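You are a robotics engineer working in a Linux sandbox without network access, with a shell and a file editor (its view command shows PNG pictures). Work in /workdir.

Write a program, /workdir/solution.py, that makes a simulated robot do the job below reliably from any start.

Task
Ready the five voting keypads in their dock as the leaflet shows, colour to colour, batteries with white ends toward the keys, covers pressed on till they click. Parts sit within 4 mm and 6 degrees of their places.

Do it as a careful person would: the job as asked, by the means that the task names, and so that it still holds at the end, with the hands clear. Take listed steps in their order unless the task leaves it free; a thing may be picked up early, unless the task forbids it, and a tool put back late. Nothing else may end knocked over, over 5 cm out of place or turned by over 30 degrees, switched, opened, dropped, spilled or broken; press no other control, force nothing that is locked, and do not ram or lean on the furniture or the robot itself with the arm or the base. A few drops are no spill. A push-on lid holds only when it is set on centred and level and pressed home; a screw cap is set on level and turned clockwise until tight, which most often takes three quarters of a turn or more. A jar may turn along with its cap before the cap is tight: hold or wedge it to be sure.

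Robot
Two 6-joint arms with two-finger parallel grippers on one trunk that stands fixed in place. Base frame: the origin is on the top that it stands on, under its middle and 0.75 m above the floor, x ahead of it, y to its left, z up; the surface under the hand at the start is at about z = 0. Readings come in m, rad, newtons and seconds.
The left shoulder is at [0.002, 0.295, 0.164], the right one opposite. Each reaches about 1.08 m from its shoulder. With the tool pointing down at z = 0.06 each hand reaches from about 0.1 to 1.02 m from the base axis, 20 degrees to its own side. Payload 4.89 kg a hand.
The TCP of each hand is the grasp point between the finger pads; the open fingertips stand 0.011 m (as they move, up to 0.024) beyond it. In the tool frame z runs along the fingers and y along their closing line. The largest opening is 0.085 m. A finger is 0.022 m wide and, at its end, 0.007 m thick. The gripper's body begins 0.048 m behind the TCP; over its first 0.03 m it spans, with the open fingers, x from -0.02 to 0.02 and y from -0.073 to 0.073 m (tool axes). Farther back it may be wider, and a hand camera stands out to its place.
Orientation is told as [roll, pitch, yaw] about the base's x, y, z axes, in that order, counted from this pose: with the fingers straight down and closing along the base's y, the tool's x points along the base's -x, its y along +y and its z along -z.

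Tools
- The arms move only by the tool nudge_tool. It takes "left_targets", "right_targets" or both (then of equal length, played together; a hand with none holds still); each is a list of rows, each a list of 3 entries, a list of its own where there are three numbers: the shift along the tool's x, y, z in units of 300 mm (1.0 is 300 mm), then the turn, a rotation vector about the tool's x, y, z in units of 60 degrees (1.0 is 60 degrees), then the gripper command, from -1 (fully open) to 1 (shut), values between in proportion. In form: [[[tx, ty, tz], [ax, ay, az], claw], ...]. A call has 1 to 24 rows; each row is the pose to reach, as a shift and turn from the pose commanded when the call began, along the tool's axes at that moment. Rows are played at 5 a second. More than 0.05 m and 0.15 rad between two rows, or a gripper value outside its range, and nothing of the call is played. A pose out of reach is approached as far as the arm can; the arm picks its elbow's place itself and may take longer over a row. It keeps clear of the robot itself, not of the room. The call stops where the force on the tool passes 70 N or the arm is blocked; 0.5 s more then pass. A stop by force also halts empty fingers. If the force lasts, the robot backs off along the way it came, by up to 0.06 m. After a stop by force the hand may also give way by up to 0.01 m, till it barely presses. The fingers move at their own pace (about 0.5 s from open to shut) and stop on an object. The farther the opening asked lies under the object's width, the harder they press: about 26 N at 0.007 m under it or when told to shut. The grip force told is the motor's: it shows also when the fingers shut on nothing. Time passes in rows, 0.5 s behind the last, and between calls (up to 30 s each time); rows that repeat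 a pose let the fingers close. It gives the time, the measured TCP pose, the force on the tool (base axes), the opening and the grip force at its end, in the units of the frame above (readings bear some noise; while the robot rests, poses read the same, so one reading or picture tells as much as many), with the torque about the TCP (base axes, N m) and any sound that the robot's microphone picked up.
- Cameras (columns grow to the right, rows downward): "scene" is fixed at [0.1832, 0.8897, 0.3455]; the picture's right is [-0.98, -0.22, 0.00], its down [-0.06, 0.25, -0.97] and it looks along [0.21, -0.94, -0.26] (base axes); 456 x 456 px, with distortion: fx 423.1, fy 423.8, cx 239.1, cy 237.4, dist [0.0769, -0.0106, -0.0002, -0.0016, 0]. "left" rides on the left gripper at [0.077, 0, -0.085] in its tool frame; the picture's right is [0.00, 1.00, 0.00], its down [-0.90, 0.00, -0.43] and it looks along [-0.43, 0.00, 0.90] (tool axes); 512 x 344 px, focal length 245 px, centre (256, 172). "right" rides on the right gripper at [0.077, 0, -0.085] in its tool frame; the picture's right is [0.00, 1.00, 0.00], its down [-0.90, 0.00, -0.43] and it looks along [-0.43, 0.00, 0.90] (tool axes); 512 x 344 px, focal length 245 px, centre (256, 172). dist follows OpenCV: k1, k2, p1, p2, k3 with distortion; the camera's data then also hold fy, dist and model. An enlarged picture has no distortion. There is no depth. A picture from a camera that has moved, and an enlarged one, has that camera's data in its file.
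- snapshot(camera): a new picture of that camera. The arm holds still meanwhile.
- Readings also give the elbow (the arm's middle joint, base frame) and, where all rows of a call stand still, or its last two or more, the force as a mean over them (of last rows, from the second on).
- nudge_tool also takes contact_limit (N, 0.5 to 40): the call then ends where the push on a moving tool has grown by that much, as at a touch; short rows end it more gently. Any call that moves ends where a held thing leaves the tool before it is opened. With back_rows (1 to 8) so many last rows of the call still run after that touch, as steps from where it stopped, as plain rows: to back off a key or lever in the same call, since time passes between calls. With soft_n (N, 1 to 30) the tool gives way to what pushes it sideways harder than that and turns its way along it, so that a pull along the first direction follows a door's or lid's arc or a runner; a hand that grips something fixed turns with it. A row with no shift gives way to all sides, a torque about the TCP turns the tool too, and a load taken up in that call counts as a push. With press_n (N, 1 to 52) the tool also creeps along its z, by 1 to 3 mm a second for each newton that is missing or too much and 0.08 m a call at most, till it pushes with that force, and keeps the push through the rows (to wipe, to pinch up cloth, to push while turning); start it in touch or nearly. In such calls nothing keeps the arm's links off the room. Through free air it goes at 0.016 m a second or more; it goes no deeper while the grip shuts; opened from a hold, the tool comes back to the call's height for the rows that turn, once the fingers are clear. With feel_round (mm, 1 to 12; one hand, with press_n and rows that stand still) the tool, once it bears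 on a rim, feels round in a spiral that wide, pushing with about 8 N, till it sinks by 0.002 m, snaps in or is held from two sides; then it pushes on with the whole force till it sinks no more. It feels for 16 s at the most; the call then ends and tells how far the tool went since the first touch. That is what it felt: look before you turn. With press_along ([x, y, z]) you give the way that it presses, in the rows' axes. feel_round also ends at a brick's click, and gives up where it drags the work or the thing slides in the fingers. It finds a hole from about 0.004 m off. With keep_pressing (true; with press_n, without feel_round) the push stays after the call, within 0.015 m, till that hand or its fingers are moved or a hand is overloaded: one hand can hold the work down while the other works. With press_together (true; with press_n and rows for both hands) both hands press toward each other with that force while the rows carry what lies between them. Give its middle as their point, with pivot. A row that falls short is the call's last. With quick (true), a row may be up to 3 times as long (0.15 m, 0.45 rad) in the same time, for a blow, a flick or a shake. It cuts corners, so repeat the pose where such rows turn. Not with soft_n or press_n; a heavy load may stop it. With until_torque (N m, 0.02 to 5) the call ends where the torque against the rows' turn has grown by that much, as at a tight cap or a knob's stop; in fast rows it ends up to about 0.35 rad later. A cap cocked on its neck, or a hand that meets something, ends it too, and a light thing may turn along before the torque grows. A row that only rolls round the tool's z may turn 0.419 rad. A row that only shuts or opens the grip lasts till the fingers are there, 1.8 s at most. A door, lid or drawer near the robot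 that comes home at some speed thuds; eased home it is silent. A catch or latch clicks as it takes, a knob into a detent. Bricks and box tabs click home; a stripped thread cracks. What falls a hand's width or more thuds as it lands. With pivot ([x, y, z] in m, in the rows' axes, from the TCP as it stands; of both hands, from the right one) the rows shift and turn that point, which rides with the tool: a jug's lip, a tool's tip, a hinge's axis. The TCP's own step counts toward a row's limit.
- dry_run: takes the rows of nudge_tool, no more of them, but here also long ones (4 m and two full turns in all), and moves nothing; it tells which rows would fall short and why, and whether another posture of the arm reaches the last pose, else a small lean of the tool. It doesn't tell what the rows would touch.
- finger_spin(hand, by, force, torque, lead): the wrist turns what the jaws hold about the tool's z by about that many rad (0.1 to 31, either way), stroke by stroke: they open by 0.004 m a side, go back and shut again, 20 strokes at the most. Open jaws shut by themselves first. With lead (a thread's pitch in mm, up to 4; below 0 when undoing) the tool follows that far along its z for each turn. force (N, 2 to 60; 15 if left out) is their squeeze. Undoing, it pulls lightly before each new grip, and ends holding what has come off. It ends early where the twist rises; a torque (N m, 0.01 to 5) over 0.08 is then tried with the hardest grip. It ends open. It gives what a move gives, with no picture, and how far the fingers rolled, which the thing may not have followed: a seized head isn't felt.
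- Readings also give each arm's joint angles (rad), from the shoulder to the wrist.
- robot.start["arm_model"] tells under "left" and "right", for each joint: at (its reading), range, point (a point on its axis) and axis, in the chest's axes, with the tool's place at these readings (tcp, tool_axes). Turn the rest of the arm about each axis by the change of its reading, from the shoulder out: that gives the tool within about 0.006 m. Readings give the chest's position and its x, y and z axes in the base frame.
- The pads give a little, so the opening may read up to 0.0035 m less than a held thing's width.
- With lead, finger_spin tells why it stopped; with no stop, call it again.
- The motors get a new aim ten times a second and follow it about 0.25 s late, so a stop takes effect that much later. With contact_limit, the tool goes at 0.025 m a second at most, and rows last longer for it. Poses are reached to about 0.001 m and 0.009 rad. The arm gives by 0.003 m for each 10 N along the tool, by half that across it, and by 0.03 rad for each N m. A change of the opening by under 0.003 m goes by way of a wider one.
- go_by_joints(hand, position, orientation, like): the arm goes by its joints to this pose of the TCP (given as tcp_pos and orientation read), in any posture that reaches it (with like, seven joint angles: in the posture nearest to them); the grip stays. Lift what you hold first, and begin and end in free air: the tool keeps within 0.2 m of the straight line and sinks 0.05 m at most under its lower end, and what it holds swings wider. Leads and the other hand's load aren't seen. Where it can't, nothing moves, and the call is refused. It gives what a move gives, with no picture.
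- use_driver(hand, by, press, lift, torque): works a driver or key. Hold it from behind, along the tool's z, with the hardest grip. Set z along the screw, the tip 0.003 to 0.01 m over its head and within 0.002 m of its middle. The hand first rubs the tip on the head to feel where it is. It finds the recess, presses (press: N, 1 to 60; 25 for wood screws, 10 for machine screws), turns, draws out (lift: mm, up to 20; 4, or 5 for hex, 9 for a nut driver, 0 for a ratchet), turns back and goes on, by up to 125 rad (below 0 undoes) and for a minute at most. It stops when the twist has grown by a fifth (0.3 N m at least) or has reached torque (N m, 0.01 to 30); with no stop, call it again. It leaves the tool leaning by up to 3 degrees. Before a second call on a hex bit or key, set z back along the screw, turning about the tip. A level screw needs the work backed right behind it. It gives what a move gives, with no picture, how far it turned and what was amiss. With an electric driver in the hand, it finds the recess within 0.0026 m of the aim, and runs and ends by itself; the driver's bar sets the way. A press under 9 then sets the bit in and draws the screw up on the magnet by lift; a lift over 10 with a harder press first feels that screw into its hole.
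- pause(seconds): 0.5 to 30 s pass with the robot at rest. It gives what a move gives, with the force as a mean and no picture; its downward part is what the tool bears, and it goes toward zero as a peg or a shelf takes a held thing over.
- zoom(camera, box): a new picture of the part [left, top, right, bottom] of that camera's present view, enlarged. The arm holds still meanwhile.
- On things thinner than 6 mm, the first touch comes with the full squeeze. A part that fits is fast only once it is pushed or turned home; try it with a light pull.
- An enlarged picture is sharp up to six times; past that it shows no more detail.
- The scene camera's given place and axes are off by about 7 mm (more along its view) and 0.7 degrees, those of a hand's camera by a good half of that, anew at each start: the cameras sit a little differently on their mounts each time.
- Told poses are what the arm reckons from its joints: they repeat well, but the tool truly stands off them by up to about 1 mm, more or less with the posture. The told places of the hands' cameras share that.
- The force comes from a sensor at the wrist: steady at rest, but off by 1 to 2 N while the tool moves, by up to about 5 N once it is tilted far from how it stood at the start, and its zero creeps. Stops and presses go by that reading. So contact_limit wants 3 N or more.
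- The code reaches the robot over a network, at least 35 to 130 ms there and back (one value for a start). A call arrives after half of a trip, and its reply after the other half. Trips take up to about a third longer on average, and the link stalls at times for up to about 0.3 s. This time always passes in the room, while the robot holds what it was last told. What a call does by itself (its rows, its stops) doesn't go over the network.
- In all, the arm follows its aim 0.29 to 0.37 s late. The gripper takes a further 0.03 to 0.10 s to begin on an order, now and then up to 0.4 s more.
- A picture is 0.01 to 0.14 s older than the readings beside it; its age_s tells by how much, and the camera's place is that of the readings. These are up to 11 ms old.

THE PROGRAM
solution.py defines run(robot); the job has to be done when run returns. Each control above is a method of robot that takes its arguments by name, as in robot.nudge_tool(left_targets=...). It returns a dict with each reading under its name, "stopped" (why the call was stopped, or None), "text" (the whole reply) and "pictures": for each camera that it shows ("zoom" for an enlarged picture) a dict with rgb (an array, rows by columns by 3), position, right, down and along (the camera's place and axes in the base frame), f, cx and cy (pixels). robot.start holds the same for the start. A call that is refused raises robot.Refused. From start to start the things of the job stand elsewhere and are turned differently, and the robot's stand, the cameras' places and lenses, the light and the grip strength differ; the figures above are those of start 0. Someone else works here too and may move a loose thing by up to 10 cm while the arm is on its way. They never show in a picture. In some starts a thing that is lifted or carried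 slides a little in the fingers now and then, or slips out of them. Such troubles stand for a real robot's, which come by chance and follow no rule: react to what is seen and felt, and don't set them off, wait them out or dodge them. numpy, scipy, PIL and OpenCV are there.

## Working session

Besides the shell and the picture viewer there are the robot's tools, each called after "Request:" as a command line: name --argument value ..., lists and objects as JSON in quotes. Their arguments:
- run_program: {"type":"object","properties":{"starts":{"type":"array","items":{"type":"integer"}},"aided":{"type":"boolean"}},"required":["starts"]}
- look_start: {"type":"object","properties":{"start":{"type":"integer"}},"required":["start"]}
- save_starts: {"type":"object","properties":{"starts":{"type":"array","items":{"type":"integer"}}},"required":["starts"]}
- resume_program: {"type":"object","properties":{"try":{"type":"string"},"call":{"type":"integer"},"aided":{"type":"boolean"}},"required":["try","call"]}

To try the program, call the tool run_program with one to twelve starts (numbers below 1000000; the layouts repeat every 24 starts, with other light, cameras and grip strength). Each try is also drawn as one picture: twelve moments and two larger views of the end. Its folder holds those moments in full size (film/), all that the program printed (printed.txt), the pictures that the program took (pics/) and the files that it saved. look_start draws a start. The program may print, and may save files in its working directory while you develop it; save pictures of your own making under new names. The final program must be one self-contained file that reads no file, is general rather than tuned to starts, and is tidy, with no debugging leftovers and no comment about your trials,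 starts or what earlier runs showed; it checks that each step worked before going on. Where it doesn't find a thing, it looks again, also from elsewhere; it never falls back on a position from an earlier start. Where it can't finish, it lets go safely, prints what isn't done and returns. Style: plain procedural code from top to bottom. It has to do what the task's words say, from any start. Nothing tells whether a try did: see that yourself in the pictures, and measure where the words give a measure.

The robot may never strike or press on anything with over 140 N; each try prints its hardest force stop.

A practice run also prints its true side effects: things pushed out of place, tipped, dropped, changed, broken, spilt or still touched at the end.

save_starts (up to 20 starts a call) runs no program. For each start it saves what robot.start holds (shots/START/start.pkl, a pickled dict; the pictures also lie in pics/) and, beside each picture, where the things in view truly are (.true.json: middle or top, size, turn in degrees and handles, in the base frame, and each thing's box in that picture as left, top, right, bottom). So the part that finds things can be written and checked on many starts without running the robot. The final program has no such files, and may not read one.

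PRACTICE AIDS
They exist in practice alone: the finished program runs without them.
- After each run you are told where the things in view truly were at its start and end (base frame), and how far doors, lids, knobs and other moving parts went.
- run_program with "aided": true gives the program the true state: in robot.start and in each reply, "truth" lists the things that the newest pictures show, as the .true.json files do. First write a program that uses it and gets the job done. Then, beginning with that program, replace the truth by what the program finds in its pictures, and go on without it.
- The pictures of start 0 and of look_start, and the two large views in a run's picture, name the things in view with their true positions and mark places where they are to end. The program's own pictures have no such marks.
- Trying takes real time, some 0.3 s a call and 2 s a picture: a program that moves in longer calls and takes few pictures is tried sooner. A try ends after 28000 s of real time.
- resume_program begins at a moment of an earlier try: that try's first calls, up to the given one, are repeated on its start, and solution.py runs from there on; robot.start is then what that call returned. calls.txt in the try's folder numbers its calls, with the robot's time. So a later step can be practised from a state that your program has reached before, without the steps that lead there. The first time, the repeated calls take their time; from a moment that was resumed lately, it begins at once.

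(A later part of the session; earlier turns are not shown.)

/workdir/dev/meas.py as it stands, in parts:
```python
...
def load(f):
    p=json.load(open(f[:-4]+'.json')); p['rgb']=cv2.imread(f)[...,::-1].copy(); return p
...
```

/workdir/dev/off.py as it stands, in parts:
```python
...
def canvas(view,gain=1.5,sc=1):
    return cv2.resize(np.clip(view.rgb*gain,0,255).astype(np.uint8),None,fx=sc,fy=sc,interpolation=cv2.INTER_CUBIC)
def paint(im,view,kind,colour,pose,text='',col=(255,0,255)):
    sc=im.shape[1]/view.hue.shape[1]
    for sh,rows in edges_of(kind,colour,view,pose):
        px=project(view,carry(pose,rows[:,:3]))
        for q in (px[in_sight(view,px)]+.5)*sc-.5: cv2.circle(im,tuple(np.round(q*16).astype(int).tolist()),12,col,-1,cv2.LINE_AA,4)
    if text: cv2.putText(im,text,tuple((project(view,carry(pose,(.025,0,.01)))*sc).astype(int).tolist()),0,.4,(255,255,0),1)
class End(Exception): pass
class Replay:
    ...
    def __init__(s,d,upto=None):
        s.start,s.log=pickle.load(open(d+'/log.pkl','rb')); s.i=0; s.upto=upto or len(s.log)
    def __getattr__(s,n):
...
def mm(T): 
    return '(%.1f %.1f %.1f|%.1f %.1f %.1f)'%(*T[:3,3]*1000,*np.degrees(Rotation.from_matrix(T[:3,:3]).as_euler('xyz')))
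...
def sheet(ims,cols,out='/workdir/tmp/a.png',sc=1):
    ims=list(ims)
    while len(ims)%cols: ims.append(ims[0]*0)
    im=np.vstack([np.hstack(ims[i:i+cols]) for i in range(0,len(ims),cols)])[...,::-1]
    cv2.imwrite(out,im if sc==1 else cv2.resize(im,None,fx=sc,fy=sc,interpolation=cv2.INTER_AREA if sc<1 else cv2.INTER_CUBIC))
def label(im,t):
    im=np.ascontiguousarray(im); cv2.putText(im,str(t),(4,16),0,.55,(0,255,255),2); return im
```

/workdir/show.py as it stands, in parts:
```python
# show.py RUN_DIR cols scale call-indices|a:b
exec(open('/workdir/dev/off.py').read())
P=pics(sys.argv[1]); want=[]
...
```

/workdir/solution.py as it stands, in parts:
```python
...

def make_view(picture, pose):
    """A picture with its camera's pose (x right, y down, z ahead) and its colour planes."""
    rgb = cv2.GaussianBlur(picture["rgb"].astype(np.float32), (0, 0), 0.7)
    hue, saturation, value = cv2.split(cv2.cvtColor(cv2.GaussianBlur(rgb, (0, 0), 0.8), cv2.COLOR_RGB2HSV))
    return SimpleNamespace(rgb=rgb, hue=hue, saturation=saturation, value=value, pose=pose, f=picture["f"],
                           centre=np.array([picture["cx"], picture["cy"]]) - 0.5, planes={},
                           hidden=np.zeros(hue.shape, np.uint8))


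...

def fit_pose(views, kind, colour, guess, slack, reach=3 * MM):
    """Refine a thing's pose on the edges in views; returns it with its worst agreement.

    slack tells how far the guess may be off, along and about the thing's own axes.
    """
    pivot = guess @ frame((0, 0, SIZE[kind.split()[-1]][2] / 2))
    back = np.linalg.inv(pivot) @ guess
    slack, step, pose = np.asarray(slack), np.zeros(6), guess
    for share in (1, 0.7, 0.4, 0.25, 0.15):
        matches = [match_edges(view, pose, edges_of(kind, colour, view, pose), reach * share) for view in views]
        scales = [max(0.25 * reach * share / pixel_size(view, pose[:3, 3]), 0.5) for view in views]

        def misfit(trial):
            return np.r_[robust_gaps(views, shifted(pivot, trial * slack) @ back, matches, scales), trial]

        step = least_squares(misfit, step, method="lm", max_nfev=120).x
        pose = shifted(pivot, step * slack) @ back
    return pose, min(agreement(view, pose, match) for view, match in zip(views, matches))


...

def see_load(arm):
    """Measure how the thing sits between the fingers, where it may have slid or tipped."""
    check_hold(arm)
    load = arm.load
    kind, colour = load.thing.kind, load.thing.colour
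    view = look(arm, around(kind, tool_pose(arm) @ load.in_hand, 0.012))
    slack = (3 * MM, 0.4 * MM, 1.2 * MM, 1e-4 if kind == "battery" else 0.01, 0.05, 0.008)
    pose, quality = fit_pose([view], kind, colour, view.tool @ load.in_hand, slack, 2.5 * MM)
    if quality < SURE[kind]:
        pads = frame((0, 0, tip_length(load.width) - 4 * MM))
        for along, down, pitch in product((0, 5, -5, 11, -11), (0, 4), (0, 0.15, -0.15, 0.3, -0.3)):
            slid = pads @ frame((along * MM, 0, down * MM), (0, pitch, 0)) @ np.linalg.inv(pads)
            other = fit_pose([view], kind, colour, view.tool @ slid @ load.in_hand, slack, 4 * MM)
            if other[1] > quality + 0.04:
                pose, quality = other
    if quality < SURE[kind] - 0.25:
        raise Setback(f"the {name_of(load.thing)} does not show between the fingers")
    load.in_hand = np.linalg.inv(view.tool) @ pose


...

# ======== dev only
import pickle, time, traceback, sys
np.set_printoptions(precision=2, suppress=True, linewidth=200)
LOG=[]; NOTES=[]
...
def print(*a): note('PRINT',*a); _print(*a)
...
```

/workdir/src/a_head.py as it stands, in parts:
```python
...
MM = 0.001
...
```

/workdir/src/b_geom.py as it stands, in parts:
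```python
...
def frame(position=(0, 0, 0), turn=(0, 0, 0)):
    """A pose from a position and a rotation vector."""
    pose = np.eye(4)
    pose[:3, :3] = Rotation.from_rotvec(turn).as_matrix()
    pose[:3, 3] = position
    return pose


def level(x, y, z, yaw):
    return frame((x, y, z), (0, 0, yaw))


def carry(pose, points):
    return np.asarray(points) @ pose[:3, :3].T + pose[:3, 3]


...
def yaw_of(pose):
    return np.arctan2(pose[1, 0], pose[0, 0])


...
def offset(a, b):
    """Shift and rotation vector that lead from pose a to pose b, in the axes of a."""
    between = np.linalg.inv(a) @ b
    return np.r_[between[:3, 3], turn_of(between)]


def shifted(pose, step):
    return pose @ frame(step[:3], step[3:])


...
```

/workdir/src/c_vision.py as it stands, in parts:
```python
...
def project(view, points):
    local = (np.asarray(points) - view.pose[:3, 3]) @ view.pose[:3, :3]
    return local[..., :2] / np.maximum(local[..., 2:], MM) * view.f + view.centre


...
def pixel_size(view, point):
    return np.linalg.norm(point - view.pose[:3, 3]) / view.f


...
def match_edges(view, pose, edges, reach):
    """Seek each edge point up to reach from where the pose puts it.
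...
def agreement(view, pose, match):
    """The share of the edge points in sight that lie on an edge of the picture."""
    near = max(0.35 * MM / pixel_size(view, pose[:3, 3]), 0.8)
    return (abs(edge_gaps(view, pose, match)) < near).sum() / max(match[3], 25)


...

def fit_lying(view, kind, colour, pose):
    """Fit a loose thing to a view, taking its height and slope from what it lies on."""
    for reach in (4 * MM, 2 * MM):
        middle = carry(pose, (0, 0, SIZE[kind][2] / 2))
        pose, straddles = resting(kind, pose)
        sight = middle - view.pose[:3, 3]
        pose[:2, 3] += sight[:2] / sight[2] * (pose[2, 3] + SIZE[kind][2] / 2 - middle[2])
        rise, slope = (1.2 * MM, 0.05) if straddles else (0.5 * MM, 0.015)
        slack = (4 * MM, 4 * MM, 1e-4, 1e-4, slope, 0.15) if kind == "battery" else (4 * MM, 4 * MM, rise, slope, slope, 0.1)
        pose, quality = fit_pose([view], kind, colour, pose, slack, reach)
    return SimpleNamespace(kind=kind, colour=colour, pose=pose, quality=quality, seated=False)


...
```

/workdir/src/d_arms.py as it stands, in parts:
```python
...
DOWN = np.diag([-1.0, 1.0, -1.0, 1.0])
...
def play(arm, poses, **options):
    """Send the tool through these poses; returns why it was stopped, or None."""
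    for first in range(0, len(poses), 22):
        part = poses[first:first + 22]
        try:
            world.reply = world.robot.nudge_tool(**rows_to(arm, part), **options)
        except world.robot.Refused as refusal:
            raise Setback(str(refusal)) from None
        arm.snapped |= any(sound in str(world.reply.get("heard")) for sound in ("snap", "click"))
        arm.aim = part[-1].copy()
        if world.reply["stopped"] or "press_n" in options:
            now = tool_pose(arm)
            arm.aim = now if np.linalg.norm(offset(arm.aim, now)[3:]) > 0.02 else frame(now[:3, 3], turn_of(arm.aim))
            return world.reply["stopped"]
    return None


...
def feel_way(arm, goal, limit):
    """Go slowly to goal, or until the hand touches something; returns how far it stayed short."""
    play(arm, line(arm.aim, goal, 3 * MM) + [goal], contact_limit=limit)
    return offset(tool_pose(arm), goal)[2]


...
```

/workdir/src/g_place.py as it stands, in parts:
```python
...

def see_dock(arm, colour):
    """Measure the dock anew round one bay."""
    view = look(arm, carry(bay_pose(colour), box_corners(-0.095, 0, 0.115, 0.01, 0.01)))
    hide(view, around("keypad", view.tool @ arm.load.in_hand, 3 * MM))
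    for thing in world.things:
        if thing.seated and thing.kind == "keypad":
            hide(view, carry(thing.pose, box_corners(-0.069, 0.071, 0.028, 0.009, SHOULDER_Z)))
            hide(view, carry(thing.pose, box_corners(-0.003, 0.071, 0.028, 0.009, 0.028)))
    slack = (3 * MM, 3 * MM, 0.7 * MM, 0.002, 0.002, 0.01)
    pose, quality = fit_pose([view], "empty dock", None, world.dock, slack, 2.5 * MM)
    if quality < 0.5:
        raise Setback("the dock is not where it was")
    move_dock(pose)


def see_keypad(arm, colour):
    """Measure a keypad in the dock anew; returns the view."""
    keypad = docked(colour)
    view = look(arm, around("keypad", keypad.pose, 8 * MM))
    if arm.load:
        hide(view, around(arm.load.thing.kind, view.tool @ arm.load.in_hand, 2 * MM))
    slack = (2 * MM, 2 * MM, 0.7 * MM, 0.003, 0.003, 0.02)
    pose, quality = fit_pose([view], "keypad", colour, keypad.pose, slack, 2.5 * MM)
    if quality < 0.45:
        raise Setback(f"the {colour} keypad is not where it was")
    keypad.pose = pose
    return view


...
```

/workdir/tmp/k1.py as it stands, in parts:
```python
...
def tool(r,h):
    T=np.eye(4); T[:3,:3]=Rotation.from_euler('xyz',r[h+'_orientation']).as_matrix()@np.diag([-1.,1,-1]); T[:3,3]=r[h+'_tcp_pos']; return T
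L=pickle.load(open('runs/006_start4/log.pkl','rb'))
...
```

View /workdir/tmp/a.png

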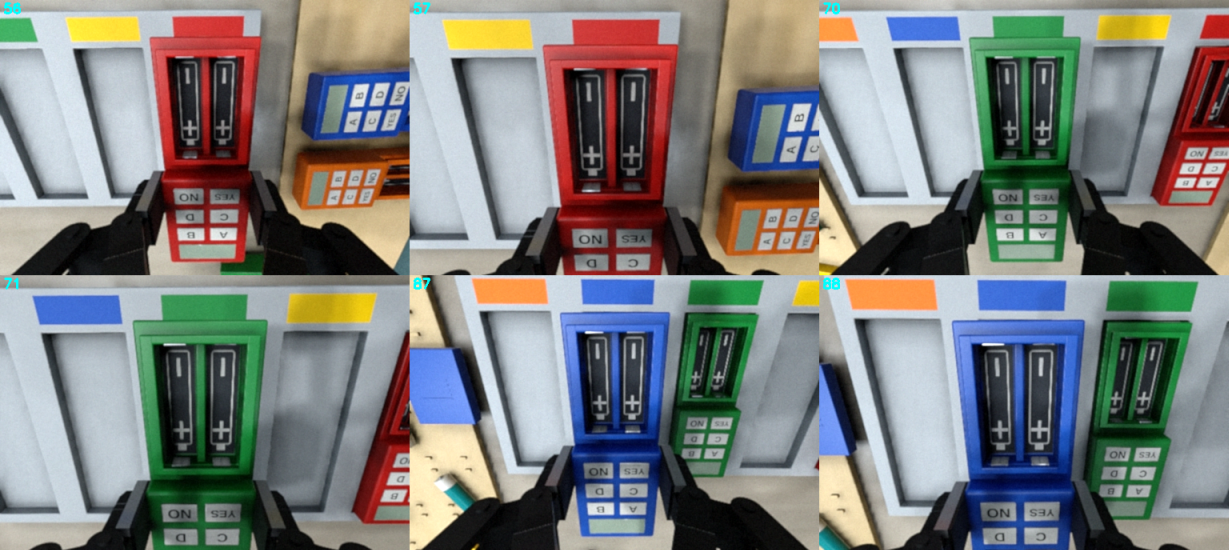

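```bash
cd /workdir && cat > dev/rep.py <<'E'
# replay a run offline with the solution of that run, recording every fit_pose call
import sys,pickle,time
def replay(d,upto=None,hook=None):
    src=open(d+'/solution.py').read().split('# ======== dev only')[0]
    G={}
    exec(src,G)
    O={}
    exec('import pickle\n'+open('/workdir/dev/off.py').read().split("class End")[1].join(['class End','']).split('def mm')[0],O)
    R=O['Replay'](d,upto)
    fits=[]
    f=G['fit_pose']
    def g(views,kind,colour,guess,slack,reach=0.003):
        r=f(views,kind,colour,guess,slack,reach)
        fits.append(dict(i=R.i-1,views=views,kind=kind,colour=colour,guess=guess,slack=slack,reach=reach,pose=r[0],q=r[1],caller=sys._getframe(1).f_code.co_name))
        return r
    G['fit_pose']=g
    G['print']=lambda *a:None
    if hook: hook(G,R)
    try: G['run'](R)
    except O['End'] as e: print('end',e,R.i)
    return G,fits
E
cat > dev/t3.py <<'E'
exec(open('/workdir/dev/off.py').read())
exec(open('/workdir/dev/rep.py').read())
G,F=replay('runs/014_start51',130)
ims=[]
for f in F:
    if f['caller']=='see_load' and f['i'] in (56,70,87):
        print(f['i'],f['q'],mm(np.linalg.inv(f['views'][0].tool)@f['pose']))
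seen=set()
for f in F:
    if f['caller']=='see_load' and f['i'] in (56,70,87) and f['i'] not in seen:
        seen.add(f['i'])
        v=f['views'][0]; im=canvas(v,1.5,3); paint(im,v,f['kind'],f['colour'],f['pose']); ims.append(im[:,480:1060])
sheet(ims,3)
E
python3 dev/t3.py | awk 'NR<12 || NR%10==0'
```

```text
end  130
56 0.6134020618556701 (11.6 -0.0 33.2|179.7 0.5 -179.9)
56 0.5979381443298969 (11.6 -0.0 33.2|179.7 0.6 -179.9)
56 0.6185567010309279 (11.7 -0.0 33.2|179.7 0.4 -180.0)
56 0.5927835051546392 (11.5 -0.0 33.3|179.7 0.7 -179.9)
56 0.2914798206278027 (13.9 -0.8 31.4|-179.7 -15.2 178.5)
56 0.6237113402061856 (11.3 0.0 33.2|179.8 1.4 -179.9)
56 0.6205128205128205 (11.6 -0.1 33.3|179.6 0.5 -179.9)
56 0.4885844748858447 (13.5 -0.1 37.0|179.6 -4.8 -179.9)
56 0.6 (11.5 -0.0 33.4|179.6 0.7 -179.9)
56 0.3682008368200837 (10.8 -0.1 39.8|179.7 -10.0 -179.7)
56 0.46411483253588515 (15.4 -0.6 36.1|178.9 2.4 179.7)
56 0.47 (7.0 -0.8 37.5|178.5 0.6 179.8)
56 0.34234234234234234 (20.1 -1.1 39.4|178.9 5.4 179.1)
56 0.5674157303370787 (2.8 -0.1 33.9|179.5 0.9 -179.9)
70 0.4604651162790698 (13.1 -0.1 36.2|179.4 -4.0 -179.8)
70 0.4410480349344978 (18.4 -0.1 36.6|179.5 -5.6 -179.7)
70 0.5906735751295337 (7.6 -0.0 35.0|179.6 -2.1 -179.9)
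70 0.529126213592233 (25.0 0.1 33.1|179.8 0.5 -179.9)
70 0.4 (-0.6 0.1 38.6|-179.9 -7.0 -179.9)
```

View /workdir/tmp/a.png

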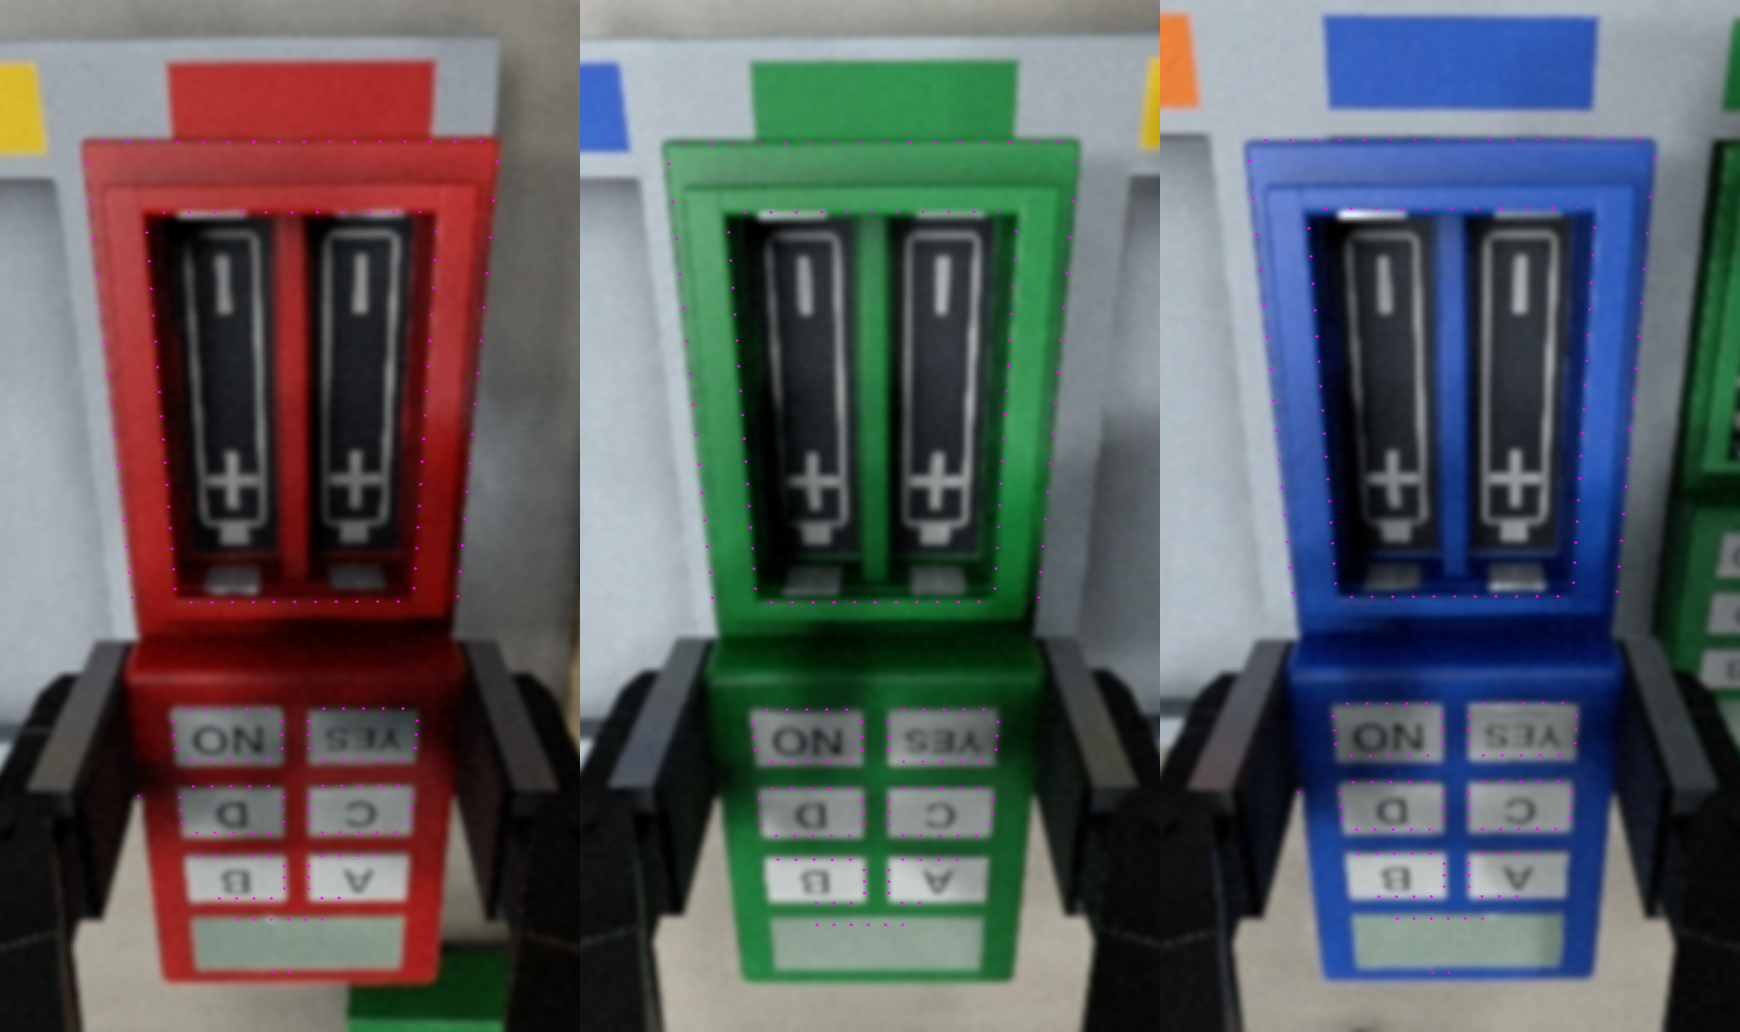

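```bash
cd /workdir && sed -n '216,290p' runs/014_start52/notes.txt | cut -c1-200; echo ....; grep -n "held up" -B12 -A14 runs/014_start53/notes.txt | cut -c1-220
```

```text
[425] PICK blue keypad -> blue 0 left cost 0.0 room 7.0 direct (474.2 79.6 0.1|0.1 -0.1 89.3) grip (12.0 0.0 32.0|180.0 0.0 180.0)
[429]    felt [ 0.62  0.03 -0.01  0.17  0.36  2.86] [-0.9 -0.3 -0.2] tipz 13.7  
[431]   picked True [ 0.37 -0.63 -0.74 -6.95 -6.22  2.08] q 0.83 w 50.0
[433]   inhand [ 0.03 -0.13  0.24  2.17 -5.8   2.27] q 0.68
[434]   dock [-3.44  1.22 -0.02 -2.52  0.14  0.74] q 0.88
[440]    felt [ 0.16 -0.24 -2.13  0.01 -5.22  6.24] [-1.3 -0.4  0.3] tipz 19.3 touch 
[440]   lowered True
[442] PICK orange keypad -> orange 0 left cost 0.0 room 7.0 direct (409.0 363.9 8.7|0.3 -0.7 -90.2) grip (12.0 0.0 32.0|180.0 0.0 180.0)
[447]    felt [-0.49  1.18  0.01 -2.16  1.25  7.25] [-0.9 -0.3  0.1] tipz 22.8  
[449]   picked True [ -1.01  -1.08  -0.16 -12.12  14.93  -1.25] q 0.86 w 50.0
[451]   inhand [  0.01  -0.14  -0.85   4.32 -10.97   3.38] q 0.71
[452]   dock [ 0.09  0.26 -0.69  0.38 -0.47  0.68] q 1.00
[456]    felt [-0.02 -0.28 -2.57  0.21 -1.91  4.77] [-1.3 -0.4 -0.2] tipz 20.0 touch 
[456]   lowered True
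[458] PICK yellow keypad -> yellow 0 left cost 0.3 room 7.0 direct (165.0 195.5 0.2|-0.8 -0.3 82.2) grip (12.0 0.0 32.0|180.0 0.0 -0.0)
[459]   DRY left hand would fall short: row 15 (row 15: the arm would meet the robot's body; short by 0.012 m and 0.0 rad; no clear posture reaches the last pose from here; it does with the tool turne
[459]   picked False [ 0. -0.  0. -0. -0. -0.] q 1.00 
[459] PICK yellow keypad -> yellow 0 left cost 1.2 room 7.0 direct (165.0 195.5 0.2|-0.8 -0.3 82.2) grip (22.0 0.0 33.7|180.0 0.0 180.0)
[460]   DRY left hand would fall short: row 13 (row 13: the arm would meet the robot's body; short by 0.019 m and 0.0 rad; no clear posture reaches the last pose from here; it does with the tool turne
[460]   picked False [ 0. -0.  0. -0. -0. -0.] q 1.00 
[460] PICK yellow keypad -> yellow 0 right cost 1.2 room 7.0 direct (165.0 195.5 0.2|-0.8 -0.3 82.2) grip (12.0 0.0 32.0|180.0 0.0 180.0)
[470]    felt [ 0.07  0.3  -0.1   4.21 -2.23  1.94] [0.2 0.9 0.5] tipz 14.0  
[472]   picked True [ -0.28   0.92  -0.74  15.39 -10.92  -0.22] q 0.80 w 50.0
[474]   inhand [ 0.    0.02 -0.22  0.64  6.75  0.26] q 0.78
[475]   dock [-0.57  0.34  0.42  0.78 -0.04  3.21] q 0.88
[478]    felt [ -0.31   0.19 -10.33  -0.24  -6.2    2.15] [-0.3  0.  -0.7] tipz 27.6 touch 
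[479]    press 10 {'feel_round': 3} [  2.1   -2.69   9.18  -2.63 -10.04 -36.98] [ 2.5 -5.2  7. ] tipz 18.4  chest axes: [[1.0, 0.0, 0.0001], [0.0, 1.0, 0.0], [-0.0001, 0.0, 1.0]]
[479]   lowered True
[481] PICK battery -> red 1 right cost 0.0 room 7.0 direct (484.7 -17.7 -0.0|-0.0 -0.0 -8.3) grip (0.0 0.0 26.8|180.0 0.0 180.0)
[485]    felt [-0.64  0.03 -0.41  2.99  0.59 -1.97] [ 0.3 -0.2  0.8] tipz 3.8  
[487]   picked True [-0.02  1.31  0.09 -0.   -4.51 -1.28] q 1.00 w 14.1
[489]   inhand [ -0.55   0.02   0.69   0.   -10.51  -1.36] q 0.89
[490] PRINT Setback: the red keypad is not where it was.
[490] ASIDE
[493]    felt [-0.72 -0.48 -4.2   2.    1.49  0.6 ] [0.  0.1 1.3] tipz 3.6 touch 
[495]   aside at [0.45 0.23 0.  ]
[497] STOCK [5, 10, 5] dock (338.2 67.9 -0.5|-0.0 -0.0 3.2)
[497] PICK battery -> red 1 right cost 0.0 room 7.0 direct (450.4 231.3 -0.0|0.0 -0.7 60.1) grip (0.0 0.0 26.8|180.0 0.0 180.0)
[501]    felt [ 0.02  0.49 -0.33  2.99  2.22 -1.64] [0.  0.8 0.4] tipz 3.7  
[503]   picked True [-0.   -0.77  0.08 -0.24  2.47 -1.81] q 1.00 w 14.1
[505]   inhand [ -0.29  -0.01   0.65  -0.   -27.25   3.64] q 0.88
[506]   keypad [ 0.73 -0.54 -0.73  0.54 -4.13 -1.15] q 0.77
[509]    felt [ 0.18 -0.31  0.24 -1.64 -1.3   1.61] [-0.1  0.4  0.2] tipz 28.1  
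[509]   lowered True
[513]    felt [ 0.39  0.17 -8.87 -1.55 -0.06  5.24] [-0.3  0.4  0.2] tipz 32.6 touch 
[514]    stop/sound: None snap
[514]    press 14 {} [ 0.1   0.59  6.   -3.01  0.01 -2.  ] [-2.5 -0.1 13.6] tipz 26.6 snap 
[515] PICK battery -> yellow 1 right cost 0.0 room 7.0 direct (530.8 -448.3 -0.0|-0.0 -0.5 35.7) grip (0.0 0.0 26.8|180.0 0.0 180.0)
[519]    felt [ 0.5  -0.56  0.16 -1.99  0.44  2.29] [0.  0.4 0.4] tipz 3.2  
[521]   picked True [ -0.65   0.5    0.08  -0.2    3.42 -28.55] q 1.00 w 14.4
[523]   inhand [-1.14 -0.07  1.26 -0.   11.03 -1.65] q 0.92
[524]   keypad [-0.04 -0.15 -0.71  0.54 -3.42 -7.32] q 0.78
[527]    felt [-0.16  0.17  1.22 -1.61  4.27 -2.27] [-0.4 -0.2  2. ] tipz 27.0  
[527]   lowered True
[531]    felt [-1.02  0.03 -9.9   0.45  3.24  4.07] [0.1 0.5 0.1] tipz 33.7 touch 
[532] PRINT Setback: the battery did not click in.
[534] STOCK [5, 10, 5] dock (338.2 67.9 -0.5|-0.0 -0.0 3.2)
[534] PICK battery -> yellow 1 right cost 0.0 room 7.0 direct (305.9 149.8 27.0|-0.0 -0.2 4.3) grip (0.0 0.0 26.8|180.0 0.0 180.0)
[538]    felt [ 0.85 -0.25  0.45 -0.01  0.81  3.67] [-0.5  0.4  0.6] tipz 29.9  
[541] PRINT Setback: the battery was not gripped.
[543] STOCK [5, 10, 5] dock (338.2 67.9 -0.5|-0.0 -0.0 3.2)
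[543] PICK battery -> yellow 1 right cost 0.3 room 7.0 direct (306.1 150.0 27.0|-0.0 -0.2 3.7) grip (0.0 0.0 26.8|180.0 0.0 -0.0)
[547]    felt [-0.64  0.32  0.44 -4.98 -3.86  3.86] [0.1 0.3 0.7] tipz 29.9  
[550] PRINT Setback: the battery was not gripped.
[552] STOCK [5, 10, 5] dock (338.2 67.9 -0.5|-0.0 -0.0 3.2)
[552] PICK battery -> yellow 1 right cost 0.6 room 7.0 direct (306.3 150.2 27.0|-0.0 -0.2 3.1) grip (7.0 0.0 26.8|180.0 0.0 180.0)
[556]    felt [ 0.9  -0.44  0.41  4.02  1.47 -2.32] [0.1 0.4 0.7] tipz 29.9  
[559] PRINT Setback: the battery was not gripped.
[561] STOCK [5, 10, 5] dock (338.2 67.9 -0.5|-0.0 -0.0 3.2)
[561] PICK battery -> yellow 1 right cost 0.6 room 7.0 direct (305.9 150.3 27.0|-0.0 -0.1 2.4) grip (-7.0 0.0 26.8|180.0 0.0 180.0)
[565]    felt [ 0.41 -0.69 -0.1  -2.07 -0.49  2.22] [0.  0.4 0.9] tipz 30.7  
[568] PRINT Setback: the battery was not gripped.
[570] STOCK [5, 10, 5] dock (338.2 67.9 -0.5|-0.0 -0.0 3.2)
[570] PICK battery -> yellow 1 right cost 0.6 room 7.0 direct (181.1 91.3 -0.0|0.0 -0.0 179.0) grip (-7.0 0.0 26.8|180.0 0.0 180.0)
[576]    felt [-0.59 -0.13 -0.13 -5.02 -0.53 -1.56] [-0.2  0.4  0.8] tipz 3.4  
....
217-[480]    felt [-0.05  0.43  0.03  0.15 -5.87  2.69] [-0.4  0.2  0.6] tipz 13.6  
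218-[482]   picked True [  0.13  -0.16  -0.74  -1.93 -12.11  -6.93] q 0.71 w 49.9
219-[484]   inhand [-0.14  0.12  0.16 10.83  8.45  0.58] q 0.71
220-[485] PRINT Setback: the dock is not where it was.
221-[485] ASIDE
222-[489]    felt [ 0.    0.17 -2.56 -0.81 -5.52  2.36] [-0.9  0.8  0.9] tipz 11.0 touch 
223-[491]   aside at [ 0.17 -0.07  0.  ]
224-[493] STOCK [5, 10, 5] dock (340.5 69.8 -1.2|-0.1 0.1 -0.2)
225-[493] PICK orange keypad -> orange 0 left cost 0.0 room 7.0 direct (175.0 -70.0 0.0|0.0 0.0 -0.1) grip (12.0 0.0 32.0|180.0 0.0 180.0)
226-[498]    felt [ 0.19 -0.55 -0.45 -0.4  -7.27 -1.13] [0.1 0.8 0.4] tipz 14.2  
227-[500]   picked True [-0.49  0.64 -0.55  0.6  -6.73 -3.95] q 0.71 w 49.9
228-[501]    stop/sound: stopped in row 2 (left hand): the held thing left the tool; the commanded pose is now the measured one None
229:[501] PRINT Setback: the left arm was held up.
230-[503] STOCK [5, 10, 5] dock (332.7 67.5 -0.3|0.0 0.0 0.1)
231-[503] PICK orange keypad -> orange 0 left cost 0.0 room 7.0 direct (176.0 -75.3 0.6|-0.1 -1.5 3.0) grip (12.0 0.0 32.0|180.0 0.0 180.0)
232-[508]    felt [ 0.41  0.57  0.44  0.88 -1.07 -3.25] [0.5 0.1 1.3] tipz 13.5  
233-[510]   picked True [-0.87 -0.03 -1.   -0.92 15.63 -3.39] q 0.71 w 49.9
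234-[512]   inhand [ 0.03  0.09 -0.57  7.88  3.22 -4.16] q 0.72
235-[513]   dock [ 0.46 -0.08 -0.73  0.29 -0.59 -2.27] q 1.00
236-[517]    felt [-0.02 -0.02 -2.66  0.04  3.71 -0.26] [-0.3  0.4  0.6] tipz 19.4 touch 
237-[517]   lowered True
238-[519] PICK yellow keypad -> yellow 0 right cost 1.5 room 7.0 direct (255.3 407.1 10.2|0.7 -0.8 -102.6) grip (12.0 0.0 32.0|180.0 0.0 -0.0)
239-[529]    felt [ 0.07  0.29  1.43 -1.04 -1.57 -2.26] [-0.5 -0.6  1.1] tipz 21.2  
240-[531]   picked True [-1.32 -2.04 -1.93 -9.79  2.12  2.22] q 0.87 w 49.9
241-[534]   inhand [-0.93 -0.22  0.32 -1.62 36.65 -1.77] q 0.42
242-[535]   dock [-0.12  0.02  0.45 -0.09 -0.25  2.55] q 0.98
243-[538]    felt [-0.64  0.64 -3.79  2.46 -9.4   3.47] [-0.4 -0.6  0.5] tipz 19.8 touch 
```

```bash
cd /workdir
cat > dev/t4.py <<'E'
exec(open('/workdir/dev/off.py').read())
exec(open('/workdir/dev/rep.py').read())
from multiprocessing import Pool
def job(a):
    d,upto=a
    grip={}
    def hook(G,R):
        f=G['pick']
        def g(plan):
            r=f(plan)
            return r
        G['pick']=g
    G,F=replay(d,upto,hook)
    st,L=pickle.load(open(d+'/log.pkl','rb'))
    best={}
    for f in F:
        if f['caller'] not in('see_load','see_keypad','fit_lying','see_dock'): continue
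        v=f['views'][0]
        key=(id(v),f['kind'],f['colour'],tuple(np.round(f['pose'][:2,3]/0.03)) if f['kind']=='battery' else 0)
        if key not in best or f['q']>best[key]['q'] or f['caller']=='fit_lying': best[key]=f
    out=[]
    for f in best.values():
        v=f['views'][0]; name=v.arm.name
        w=SimpleNamespace(rgb=v.rgb.astype(np.float16),pose=v.pose,f=v.f,centre=v.centre,hidden=v.hidden,tool=v.tool,arm=name)
        # tool pose at the last closing
        gp=None
        if f['caller']=='see_load':
            for j in range(f['i'],0,-1):
                n,k,r=L[j]
                if n=='nudge_tool' and 'contact_limit' in k:
                    r=L[j+1][2]; gp=frame(r[name+'_tcp_pos'],Rotation.from_euler('xyz',r[name+'_orientation']).as_rotvec())@DOWN; break
        out.append(dict(run=d,i=f['i'],view=w,kind=f['kind'],colour=f['colour'],pose=f['pose'],q=f['q'],caller=f['caller'],gp=gp))
    return out
with Pool(3) as p: R=sum(p.map(job,[('runs/014_start51',450),('runs/014_start52',620),('runs/014_start53',862)]),[])
pickle.dump(R,open('tmp/fits014.pkl','wb'))
import collections
print(collections.Counter((r['kind'],r['caller']) for r in R))
E
time python3 dev/t4.py; nproc; free -g | head -2
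```

```text
Still running in the background as job /tmp/bash_jobs.1000/93342d6d7175 (pid 3053).
```

```bash
cd /workdir; cat /tmp/bash_jobs.1000/93342d6d7175/stdout /tmp/bash_jobs.1000/93342d6d7175/stderr; ls /tmp/bash_jobs.1000/93342d6d7175/; ps aux --sort=-%cpu | head -6 | cut -c1-150; nproc; free -g | head -2; ls -la runs/014_start5*/log.pkl
```

```text
pid
stderr
stdout
waiter
USER       PID %CPU %MEM    VSZ   RSS TTY      STAT START   TIME COMMAND
root        51  0.3  0.0      0     0 ?        S    09:46   1:10 [kswapd0]
2
               total        used        free      shared  buff/cache   available
Mem:               3           2           0           0           0           0
-rw-r--r-- 1 agent agent  60822904 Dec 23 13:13 runs/014_start51/log.pkl
-rw-r--r-- 1 agent agent 299573467 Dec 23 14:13 runs/014_start52/log.pkl
-rw-r--r-- 1 agent agent  94772767 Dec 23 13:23 runs/014_start53/log.pkl
```

```bash
cd /workdir && kill -- -$(cat /tmp/bash_jobs.1000/93342d6d7175/pid); sleep 1
cat > dev/rep.py <<'E'
# replay a run offline with the solution of that run, recording the best fit_pose call per picture (light records)
import sys,pickle,time
def replay(d,upto=None,hook=None):
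    G={}
    exec(open(d+'/solution.py').read().split('# ======== dev only')[0],G)
    R=Replay(d,upto); del R.log[R.upto:]
    best={}
    f=G['fit_pose']
    def g(views,kind,colour,guess,slack,reach=0.003):
        r=f(views,kind,colour,guess,slack,reach); v=views[0]; caller=sys._getframe(1).f_code.co_name
        key=(v.index,kind,colour,tuple(np.round(r[0][:2,3]/0.03)) if caller=='fit_lying' else 0)
        if key not in best or r[1]>best[key]['q'] or caller=='fit_lying':
            best[key]=dict(run=d,i=v.index,pic=v.pic,vpose=v.pose,hidden=np.packbits(v.hidden),tool=v.tool,arm=v.arm.name,kind=kind,colour=colour,guess=guess,pose=r[0],q=r[1],caller=caller)
        return r
    G['fit_pose']=g
    mv=G['make_view']
    def mv2(picture,pose):
        v=mv(picture,pose); v.index=R.i-1; v.pic=picture; return v
    G['make_view']=mv2
    G['print']=lambda *a:None
    if hook: hook(G,R)
    try: G['run'](R)
    except End as e: print('end',e,R.i)
    for f in best.values():
        if f['caller']=='see_load':
            for j in range(f['i'],0,-1):
                n,k,r=R.log[j]
                if n=='nudge_tool' and 'contact_limit' in k:
                    r=R.log[j+1][2]; f['gp']=frame(r[f['arm']+'_tcp_pos'],Rotation.from_euler('xyz',r[f['arm']+'_orientation']).as_rotvec())@DOWN; break
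    return G,list(best.values())
def view_of(f):
    v=make_view(f['pic'],f['vpose']); v.hidden=np.unpackbits(f['hidden'])[:v.hue.size].reshape(v.hue.shape).copy(); v.tool=f['tool']; return v
E
cat > dev/t4.py <<'E'
exec(open('/workdir/dev/off.py').read())
exec(open('/workdir/dev/rep.py').read())
d,upto=sys.argv[1],int(sys.argv[2])
G,F=replay(d,upto)
pickle.dump(F,open(d+'/fits.pkl','wb'))
import collections
print(collections.Counter((r['kind'],r['caller']) for r in F))
E
export OMP_NUM_THREADS=1 OPENBLAS_NUM_THREADS=1
(time timeout 250 python3 dev/t4.py runs/014_start51 450; timeout 250 python3 dev/t4.py runs/014_start52 545) & timeout 400 python3 dev/t4.py runs/014_start53 862; wait
```

```text
end  450
Counter({('battery', 'fit_lying'): 37, ('cover', 'fit_lying'): 16, ('keypad', 'fit_lying'): 16, ('keypad', 'see_keypad'): 14, ('battery', 'see_load'): 10, ('keypad', 'see_load'): 6, ('empty dock', 'see_dock'): 6, ('cover', 'see_load'): 4, ('dock', 'take_stock'): 1})
Counter({('battery', 'fit_lying'): 147, ('keypad', 'fit_lying'): 57, ('keypad', 'see_load'): 27, ('empty dock', 'see_dock'): 27, ('cover', 'fit_lying'): 16, ('keypad', 'see_keypad'): 15, ('battery', 'see_load'): 10, ('cover', 'see_load'): 5, ('dock', 'take_stock'): 1})
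end  545
Counter({('keypad', 'fit_lying'): 87, ('battery', 'fit_lying'): 75, ('keypad', 'see_load'): 26, ('empty dock', 'see_dock'): 26, ('cover', 'fit_lying'): 11, ('battery', 'see_load'): 3, ('keypad', 'see_keypad'): 3, ('dock', 'take_stock'): 1})
real	0m26.908s
user	0m25.856s
sys	0m0.321s
```

```bash
cd /workdir && cat > dev/t5.py <<'E'
exec(open('/workdir/dev/off.py').read())
exec(open('/workdir/dev/rep.py').read())
import collections
F=sum([pickle.load(open(f'runs/014_start{s}/fits.pkl','rb')) for s in (51,52,53)],[])
cnt=collections.Counter(); V=[]
for f in F:
    if f['kind']!='keypad' or f['q']<0.55: continue
    dist=np.linalg.norm(f['pose'][:3,3]-f['vpose'][:3,3])
    typ=f['caller'] if dist<0.25 else 'far'
    z=f['pose'][2,3]
    if typ in('fit_lying','far') and (min(abs(z),abs(z-.008))>.0012 or np.linalg.norm(f['pose'][2,:2])>.025): continue
    cnt[f['run'],f['colour'],typ]+=1
    if cnt[f['run'],f['colour'],typ]>(4 if typ!='far' else 2): continue
    v=view_of(f); p=f['pose']
    if typ=='see_load':
        if f['run'].endswith('51') and f['colour'] in('green','orange') or f['run'].endswith('53') and f['colour'] in('green','yellow'): continue
        q=f['gp']@np.linalg.inv(f['tool'])@p
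        z0=0.008*(q[2,3]>.004); prior=f['tool']@np.linalg.inv(f['gp'])@level(q[0,3],q[1,3],z0,yaw_of(q)); sl=(3,3,.7,.008,.008,.05)
    elif typ=='see_keypad': prior=level(p[0,3],p[1,3],.008,yaw_of(p)); sl=(3,3,.8,.003,.003,.05)
    else: prior=level(p[0,3],p[1,3],.008*(z>.004),yaw_of(p)); sl=(3,3,.6 if typ!='far' else 1,.003,.003,.05)
    V.append(SimpleNamespace(v=v,typ=typ,colour=f['colour'],prior=prior,sl=np.array(sl)*(MM,MM,MM,1,1,1),step=offset(prior,p)*(1,1,0,0,0,1),f=f))
print(collections.Counter(x.typ for x in V))
names='kx0 kp kl ky0 ky1 kz dx0 dx1 dy dz bX by bz wx0 wx1 wy wz sx sy sz'.split()
g0=np.array([6.3,14.4,9.4,2,18,26.5,49.5,62.5,18,26.5,67.6,24.6,25.7,-60.2,-7.8,17.4,19.7,-67.8,24.8,15.5])
gs=np.array([1,1,1,1,1,1,1,1,1,1,.15,.15,1,1,1,1,1,.15,.15,1.])
def rect(shade,x0,x1,y0,y1,z,sides='xXyY',hole=False,n=None):
    ends = {"x": ((x0, y0), (x0, y1), (1, 0)), "X": ((x1, y0), (x1, y1), (-1, 0)),"y": ((x0, y0), (x1, y0), (0, 1)), "Y": ((x0, y1), (x1, y1), (0, -1))}
    rows=[]
    for side in sides:
        s,e,i=np.array(ends[side],float); L=np.linalg.norm(e-s); t=(e-s)/L
        for a in np.linspace(2.2,L-2.2,n[side in'yY']): rows.append([*(s+t*a)*MM,z*MM,*t,0,*(-i if hole else i),0])
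    return shade,np.array(rows)
def model(g,c):
    kx0,kp,kl,ky0,ky1,kz,dx0,dx1,dy,dz,bX,by,bz,wx0,wx1,wy,wz,sx,sy,sz=g
    e=[rect('white',kx0+k*kp,kx0+k*kp+kl,a,b,kz,n=(5,3)) for k in range(3) for a,b in((-ky1,-ky0),(ky0,ky1))]
    return e+[rect('white',dx0,dx1,-dy,dy,dz,n=(12,4)),rect(c,0,bX,-by,by,bz,'XyY',n=(16,16)),rect(c,wx0,wx1,-wy,wy,wz,hole=True,n=(11,16)),rect(c,sx,0,-sy,sy,sz,'xyY',n=(16,16))]
def pts(g): return np.vstack([r[:,:3] for s,r in model(g,'red')])
g=g0.copy()
for it in range(7):
    P=pts(g); dP=[(pts(g+np.eye(len(g))[k]*.01)-P)/.01 for k in range(len(g))]
    n=len(g)+6*len(V); H=np.zeros((n,n)); b=np.zeros(n); Q=[]; res=collections.defaultdict(list)
    for j,x in enumerate(V):
        pose=shifted(x.prior,x.step)
        pp,px,nm,looked=match_edges(x.v,pose,model(g,x.colour),(2 if it<2 else 1)*MM)
        idx=np.array([np.argmin(abs(P-p).sum(1)) for p in pp])
        def gap(pose,pp): return ((project(x.v,carry(pose,pp))-px)*nm).sum(1)
        r=gap(pose,pp); J=np.zeros((len(r),len(g)+6))
        for k in range(len(g)): J[:,k]=(gap(pose,pp+dP[k][idx]*.01)-r)/.01
        for k in range(6): J[:,len(g)+k]=(gap(shifted(x.prior,x.step+np.eye(6)[k]*1e-5),pp)-r)/1e-5
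        s=.7 if it<2 else .4; w=1/(1+(r/s)**2)/s**2/4
        ii=np.r_[np.arange(len(g)),len(g)+6*j+np.arange(6)]
        H[np.ix_(ii,ii)]+=J.T@(J*w[:,None]); b[ii]-=J.T@(w*r)
        H[ii[-6:],ii[-6:]]+=1/x.sl**2; b[ii[-6:]]-=x.step/x.sl**2
        x.q=agreement(x.v,pose,(pp,px,nm,looked))
        for i_,r_ in zip(idx,r): res[x.typ,i_].append(r_*pixel_size(x.v,pose[:3,3])/MM)
    H[np.arange(len(g)),np.arange(len(g))]+=1/gs**2; b[:len(g)]-=(g-g0)/gs**2
    d=np.linalg.solve(H,b); g=g+d[:len(g)]
    for j,x in enumerate(V): x.step=x.step+d[len(g)+6*j:][:6]
print({k:round(v,2) for k,v in zip(names,g.tolist())})
for t in('see_load','fit_lying','see_keypad','far'):
    S=np.array([x.step for x in V if x.typ==t])*1000
    print(t,'q %.2f (was %.2f)'%(np.mean([x.q for x in V if x.typ==t]),np.mean([x.f['q'] for x in V if x.typ==t])),S.mean(0),S.std(0))
groups={};o=0
for nme,ns in [('key',[5,5,3,3])]*6+[('disp',[12,12,4,4]),('block',[0,16,16,16]),('well',[11,11,16,16]),('sh',[16,0,16,16])]:
    for sd,k in zip('xXyY',ns):
        groups.setdefault(nme+sd,[]).extend(range(o,o+k)); o+=k
for k,ids in groups.items():
    if ids: print(k,*['%s %5.2f±%.2f'%(t[-6:],np.median(a),1.48*np.median(abs(a-np.median(a)))) for t in('see_load','fit_lying','see_keypad','far') for a in [np.array(sum([res[t,i] for i in ids],[]) or [9.])]],sep=' | ')
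E
export OMP_NUM_THREADS=1 OPENBLAS_NUM_THREADS=1; time timeout 400 python3 dev/t5.py
```

```text
Counter({'see_keypad': 31, 'fit_lying': 21, 'see_load': 18, 'far': 17})
{'kx0': 5.75, 'kp': 14.52, 'kl': 10.16, 'ky0': 1.93, 'ky1': 18.04, 'kz': 26.97, 'dx0': 49.2, 'dx1': 62.54, 'dy': 18.17, 'dz': 26.58, 'bX': 67.72, 'by': 24.72, 'bz': 24.99, 'wx0': -59.97, 'wx1': -8.25, 'wy': 17.07, 'wz': 19.08, 'sx': -67.93, 'sy': 24.93, 'sz': 14.35}
see_load q 0.89 (was 0.70) [-0.299 -0.045 -0.221  0.321 -3.441  0.981] [0.231 0.124 0.319 2.506 3.327 2.748]
fit_lying q 0.98 (was 0.79) [-0.019 -0.013 -0.023  0.068  0.02   0.107] [0.112 0.092 0.32  0.24  0.457 0.443]
see_keypad q 0.98 (was 0.72) [-0.147  0.005  0.098 -0.058  0.459 -0.101] [0.157 0.036 0.407 0.545 0.494 1.6  ]
far q 0.96 (was 0.86) [-0.197 -0.014  0.162  0.044 -0.177 -0.134] [0.215 0.233 0.297 0.288 0.399 1.891]
keyx | e_load  0.05±0.16 | _lying -0.08±0.16 | keypad -0.01±0.10 | far  0.21±0.24
keyX | e_load  0.04±0.13 | _lying -0.01±0.12 | keypad -0.05±0.14 | far  0.20±0.22
keyy | e_load  0.03±0.13 | _lying  0.01±0.09 | keypad -0.02±0.10 | far  0.28±0.27
keyY | e_load  0.00±0.11 | _lying -0.00±0.11 | keypad -0.03±0.10 | far  0.14±0.21
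dispx | e_load  0.03±0.18 | _lying -0.06±0.24 | keypad -0.15±0.12 | far  0.14±0.25
dispX | e_load -0.05±0.08 | _lying -0.00±0.18 | keypad  9.00±0.00 | far  0.05±0.20
dispy | e_load -0.01±0.05 | _lying -0.03±0.16 | keypad -0.02±0.15 | far  0.23±0.28
dispY | e_load  9.00±0.00 | _lying -0.06±0.18 | keypad -0.08±0.17 | far  0.10±0.29
blockX | e_load  0.21±0.09 | _lying -0.05±0.10 | keypad  9.00±0.00 | far  0.07±0.50
blocky | e_load -0.01±0.14 | _lying -0.01±0.08 | keypad -0.00±0.06 | far  0.06±0.21
blockY | e_load -0.25±0.06 | _lying  0.01±0.07 | keypad -0.01±0.07 | far  0.15±0.30
wellx | e_load -0.08±0.29 | _lying -0.04±0.29 | keypad  0.03±0.14 | far  0.05±0.36
wellX | e_load  0.07±0.35 | _lying -0.00±0.22 | keypad -0.02±0.20 | far  0.26±0.32
welly | e_load -0.06±0.09 | _lying  0.03±0.16 | keypad  0.02±0.08 | far  0.34±0.34
wellY | e_load -0.12±0.13 | _lying  0.03±0.21 | keypad -0.01±0.14 | far  0.44±0.37
shx | e_load -0.04±0.09 | _lying  0.03±0.07 | keypad  0.09±0.08 | far -0.04±0.16
shy | e_load -0.06±0.13 | _lying -0.07±0.08 | keypad  0.08±0.10 | far -0.12±0.33
shY | e_load -0.05±0.11 | _lying -0.06±0.09 | keypad  0.05±0.08 | far -0.03±0.46
real	0m7.949s
user	0m7.571s
sys	0m0.288s
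```

```bash
cd /workdir && cat > dev/t6.py <<'E'
exec(open('/workdir/dev/off.py').read())
exec(open('/workdir/dev/rep.py').read())
F=sum([pickle.load(open(f'runs/014_start{s}/fits.pkl','rb')) for s in (51,53)],[])
ims=[]
for f in F:
    if f['kind']=='cover' and np.linalg.norm(f['pose'][:3,3]-f['vpose'][:3,3])<.25:
        v=view_of(f); im=canvas(v,110/v.rgb.mean(),1.5); paint(im,v,'cover',f['colour'],f['pose'])
        c=(project(v,f['pose'][:3,3])*1.5).astype(int); x0=int(np.clip(c[0]-200,0,im.shape[1]-400)); y0=int(np.clip(c[1]-220,0,im.shape[0]-440))
        ims.append(label(im[y0:y0+440,x0:x0+400],'%d %s'%(f['i'],mm(f['pose']).split('|')[1])))
sheet(ims[:8],4)
E
python3 dev/t6.py
```

```text
(no output)
```

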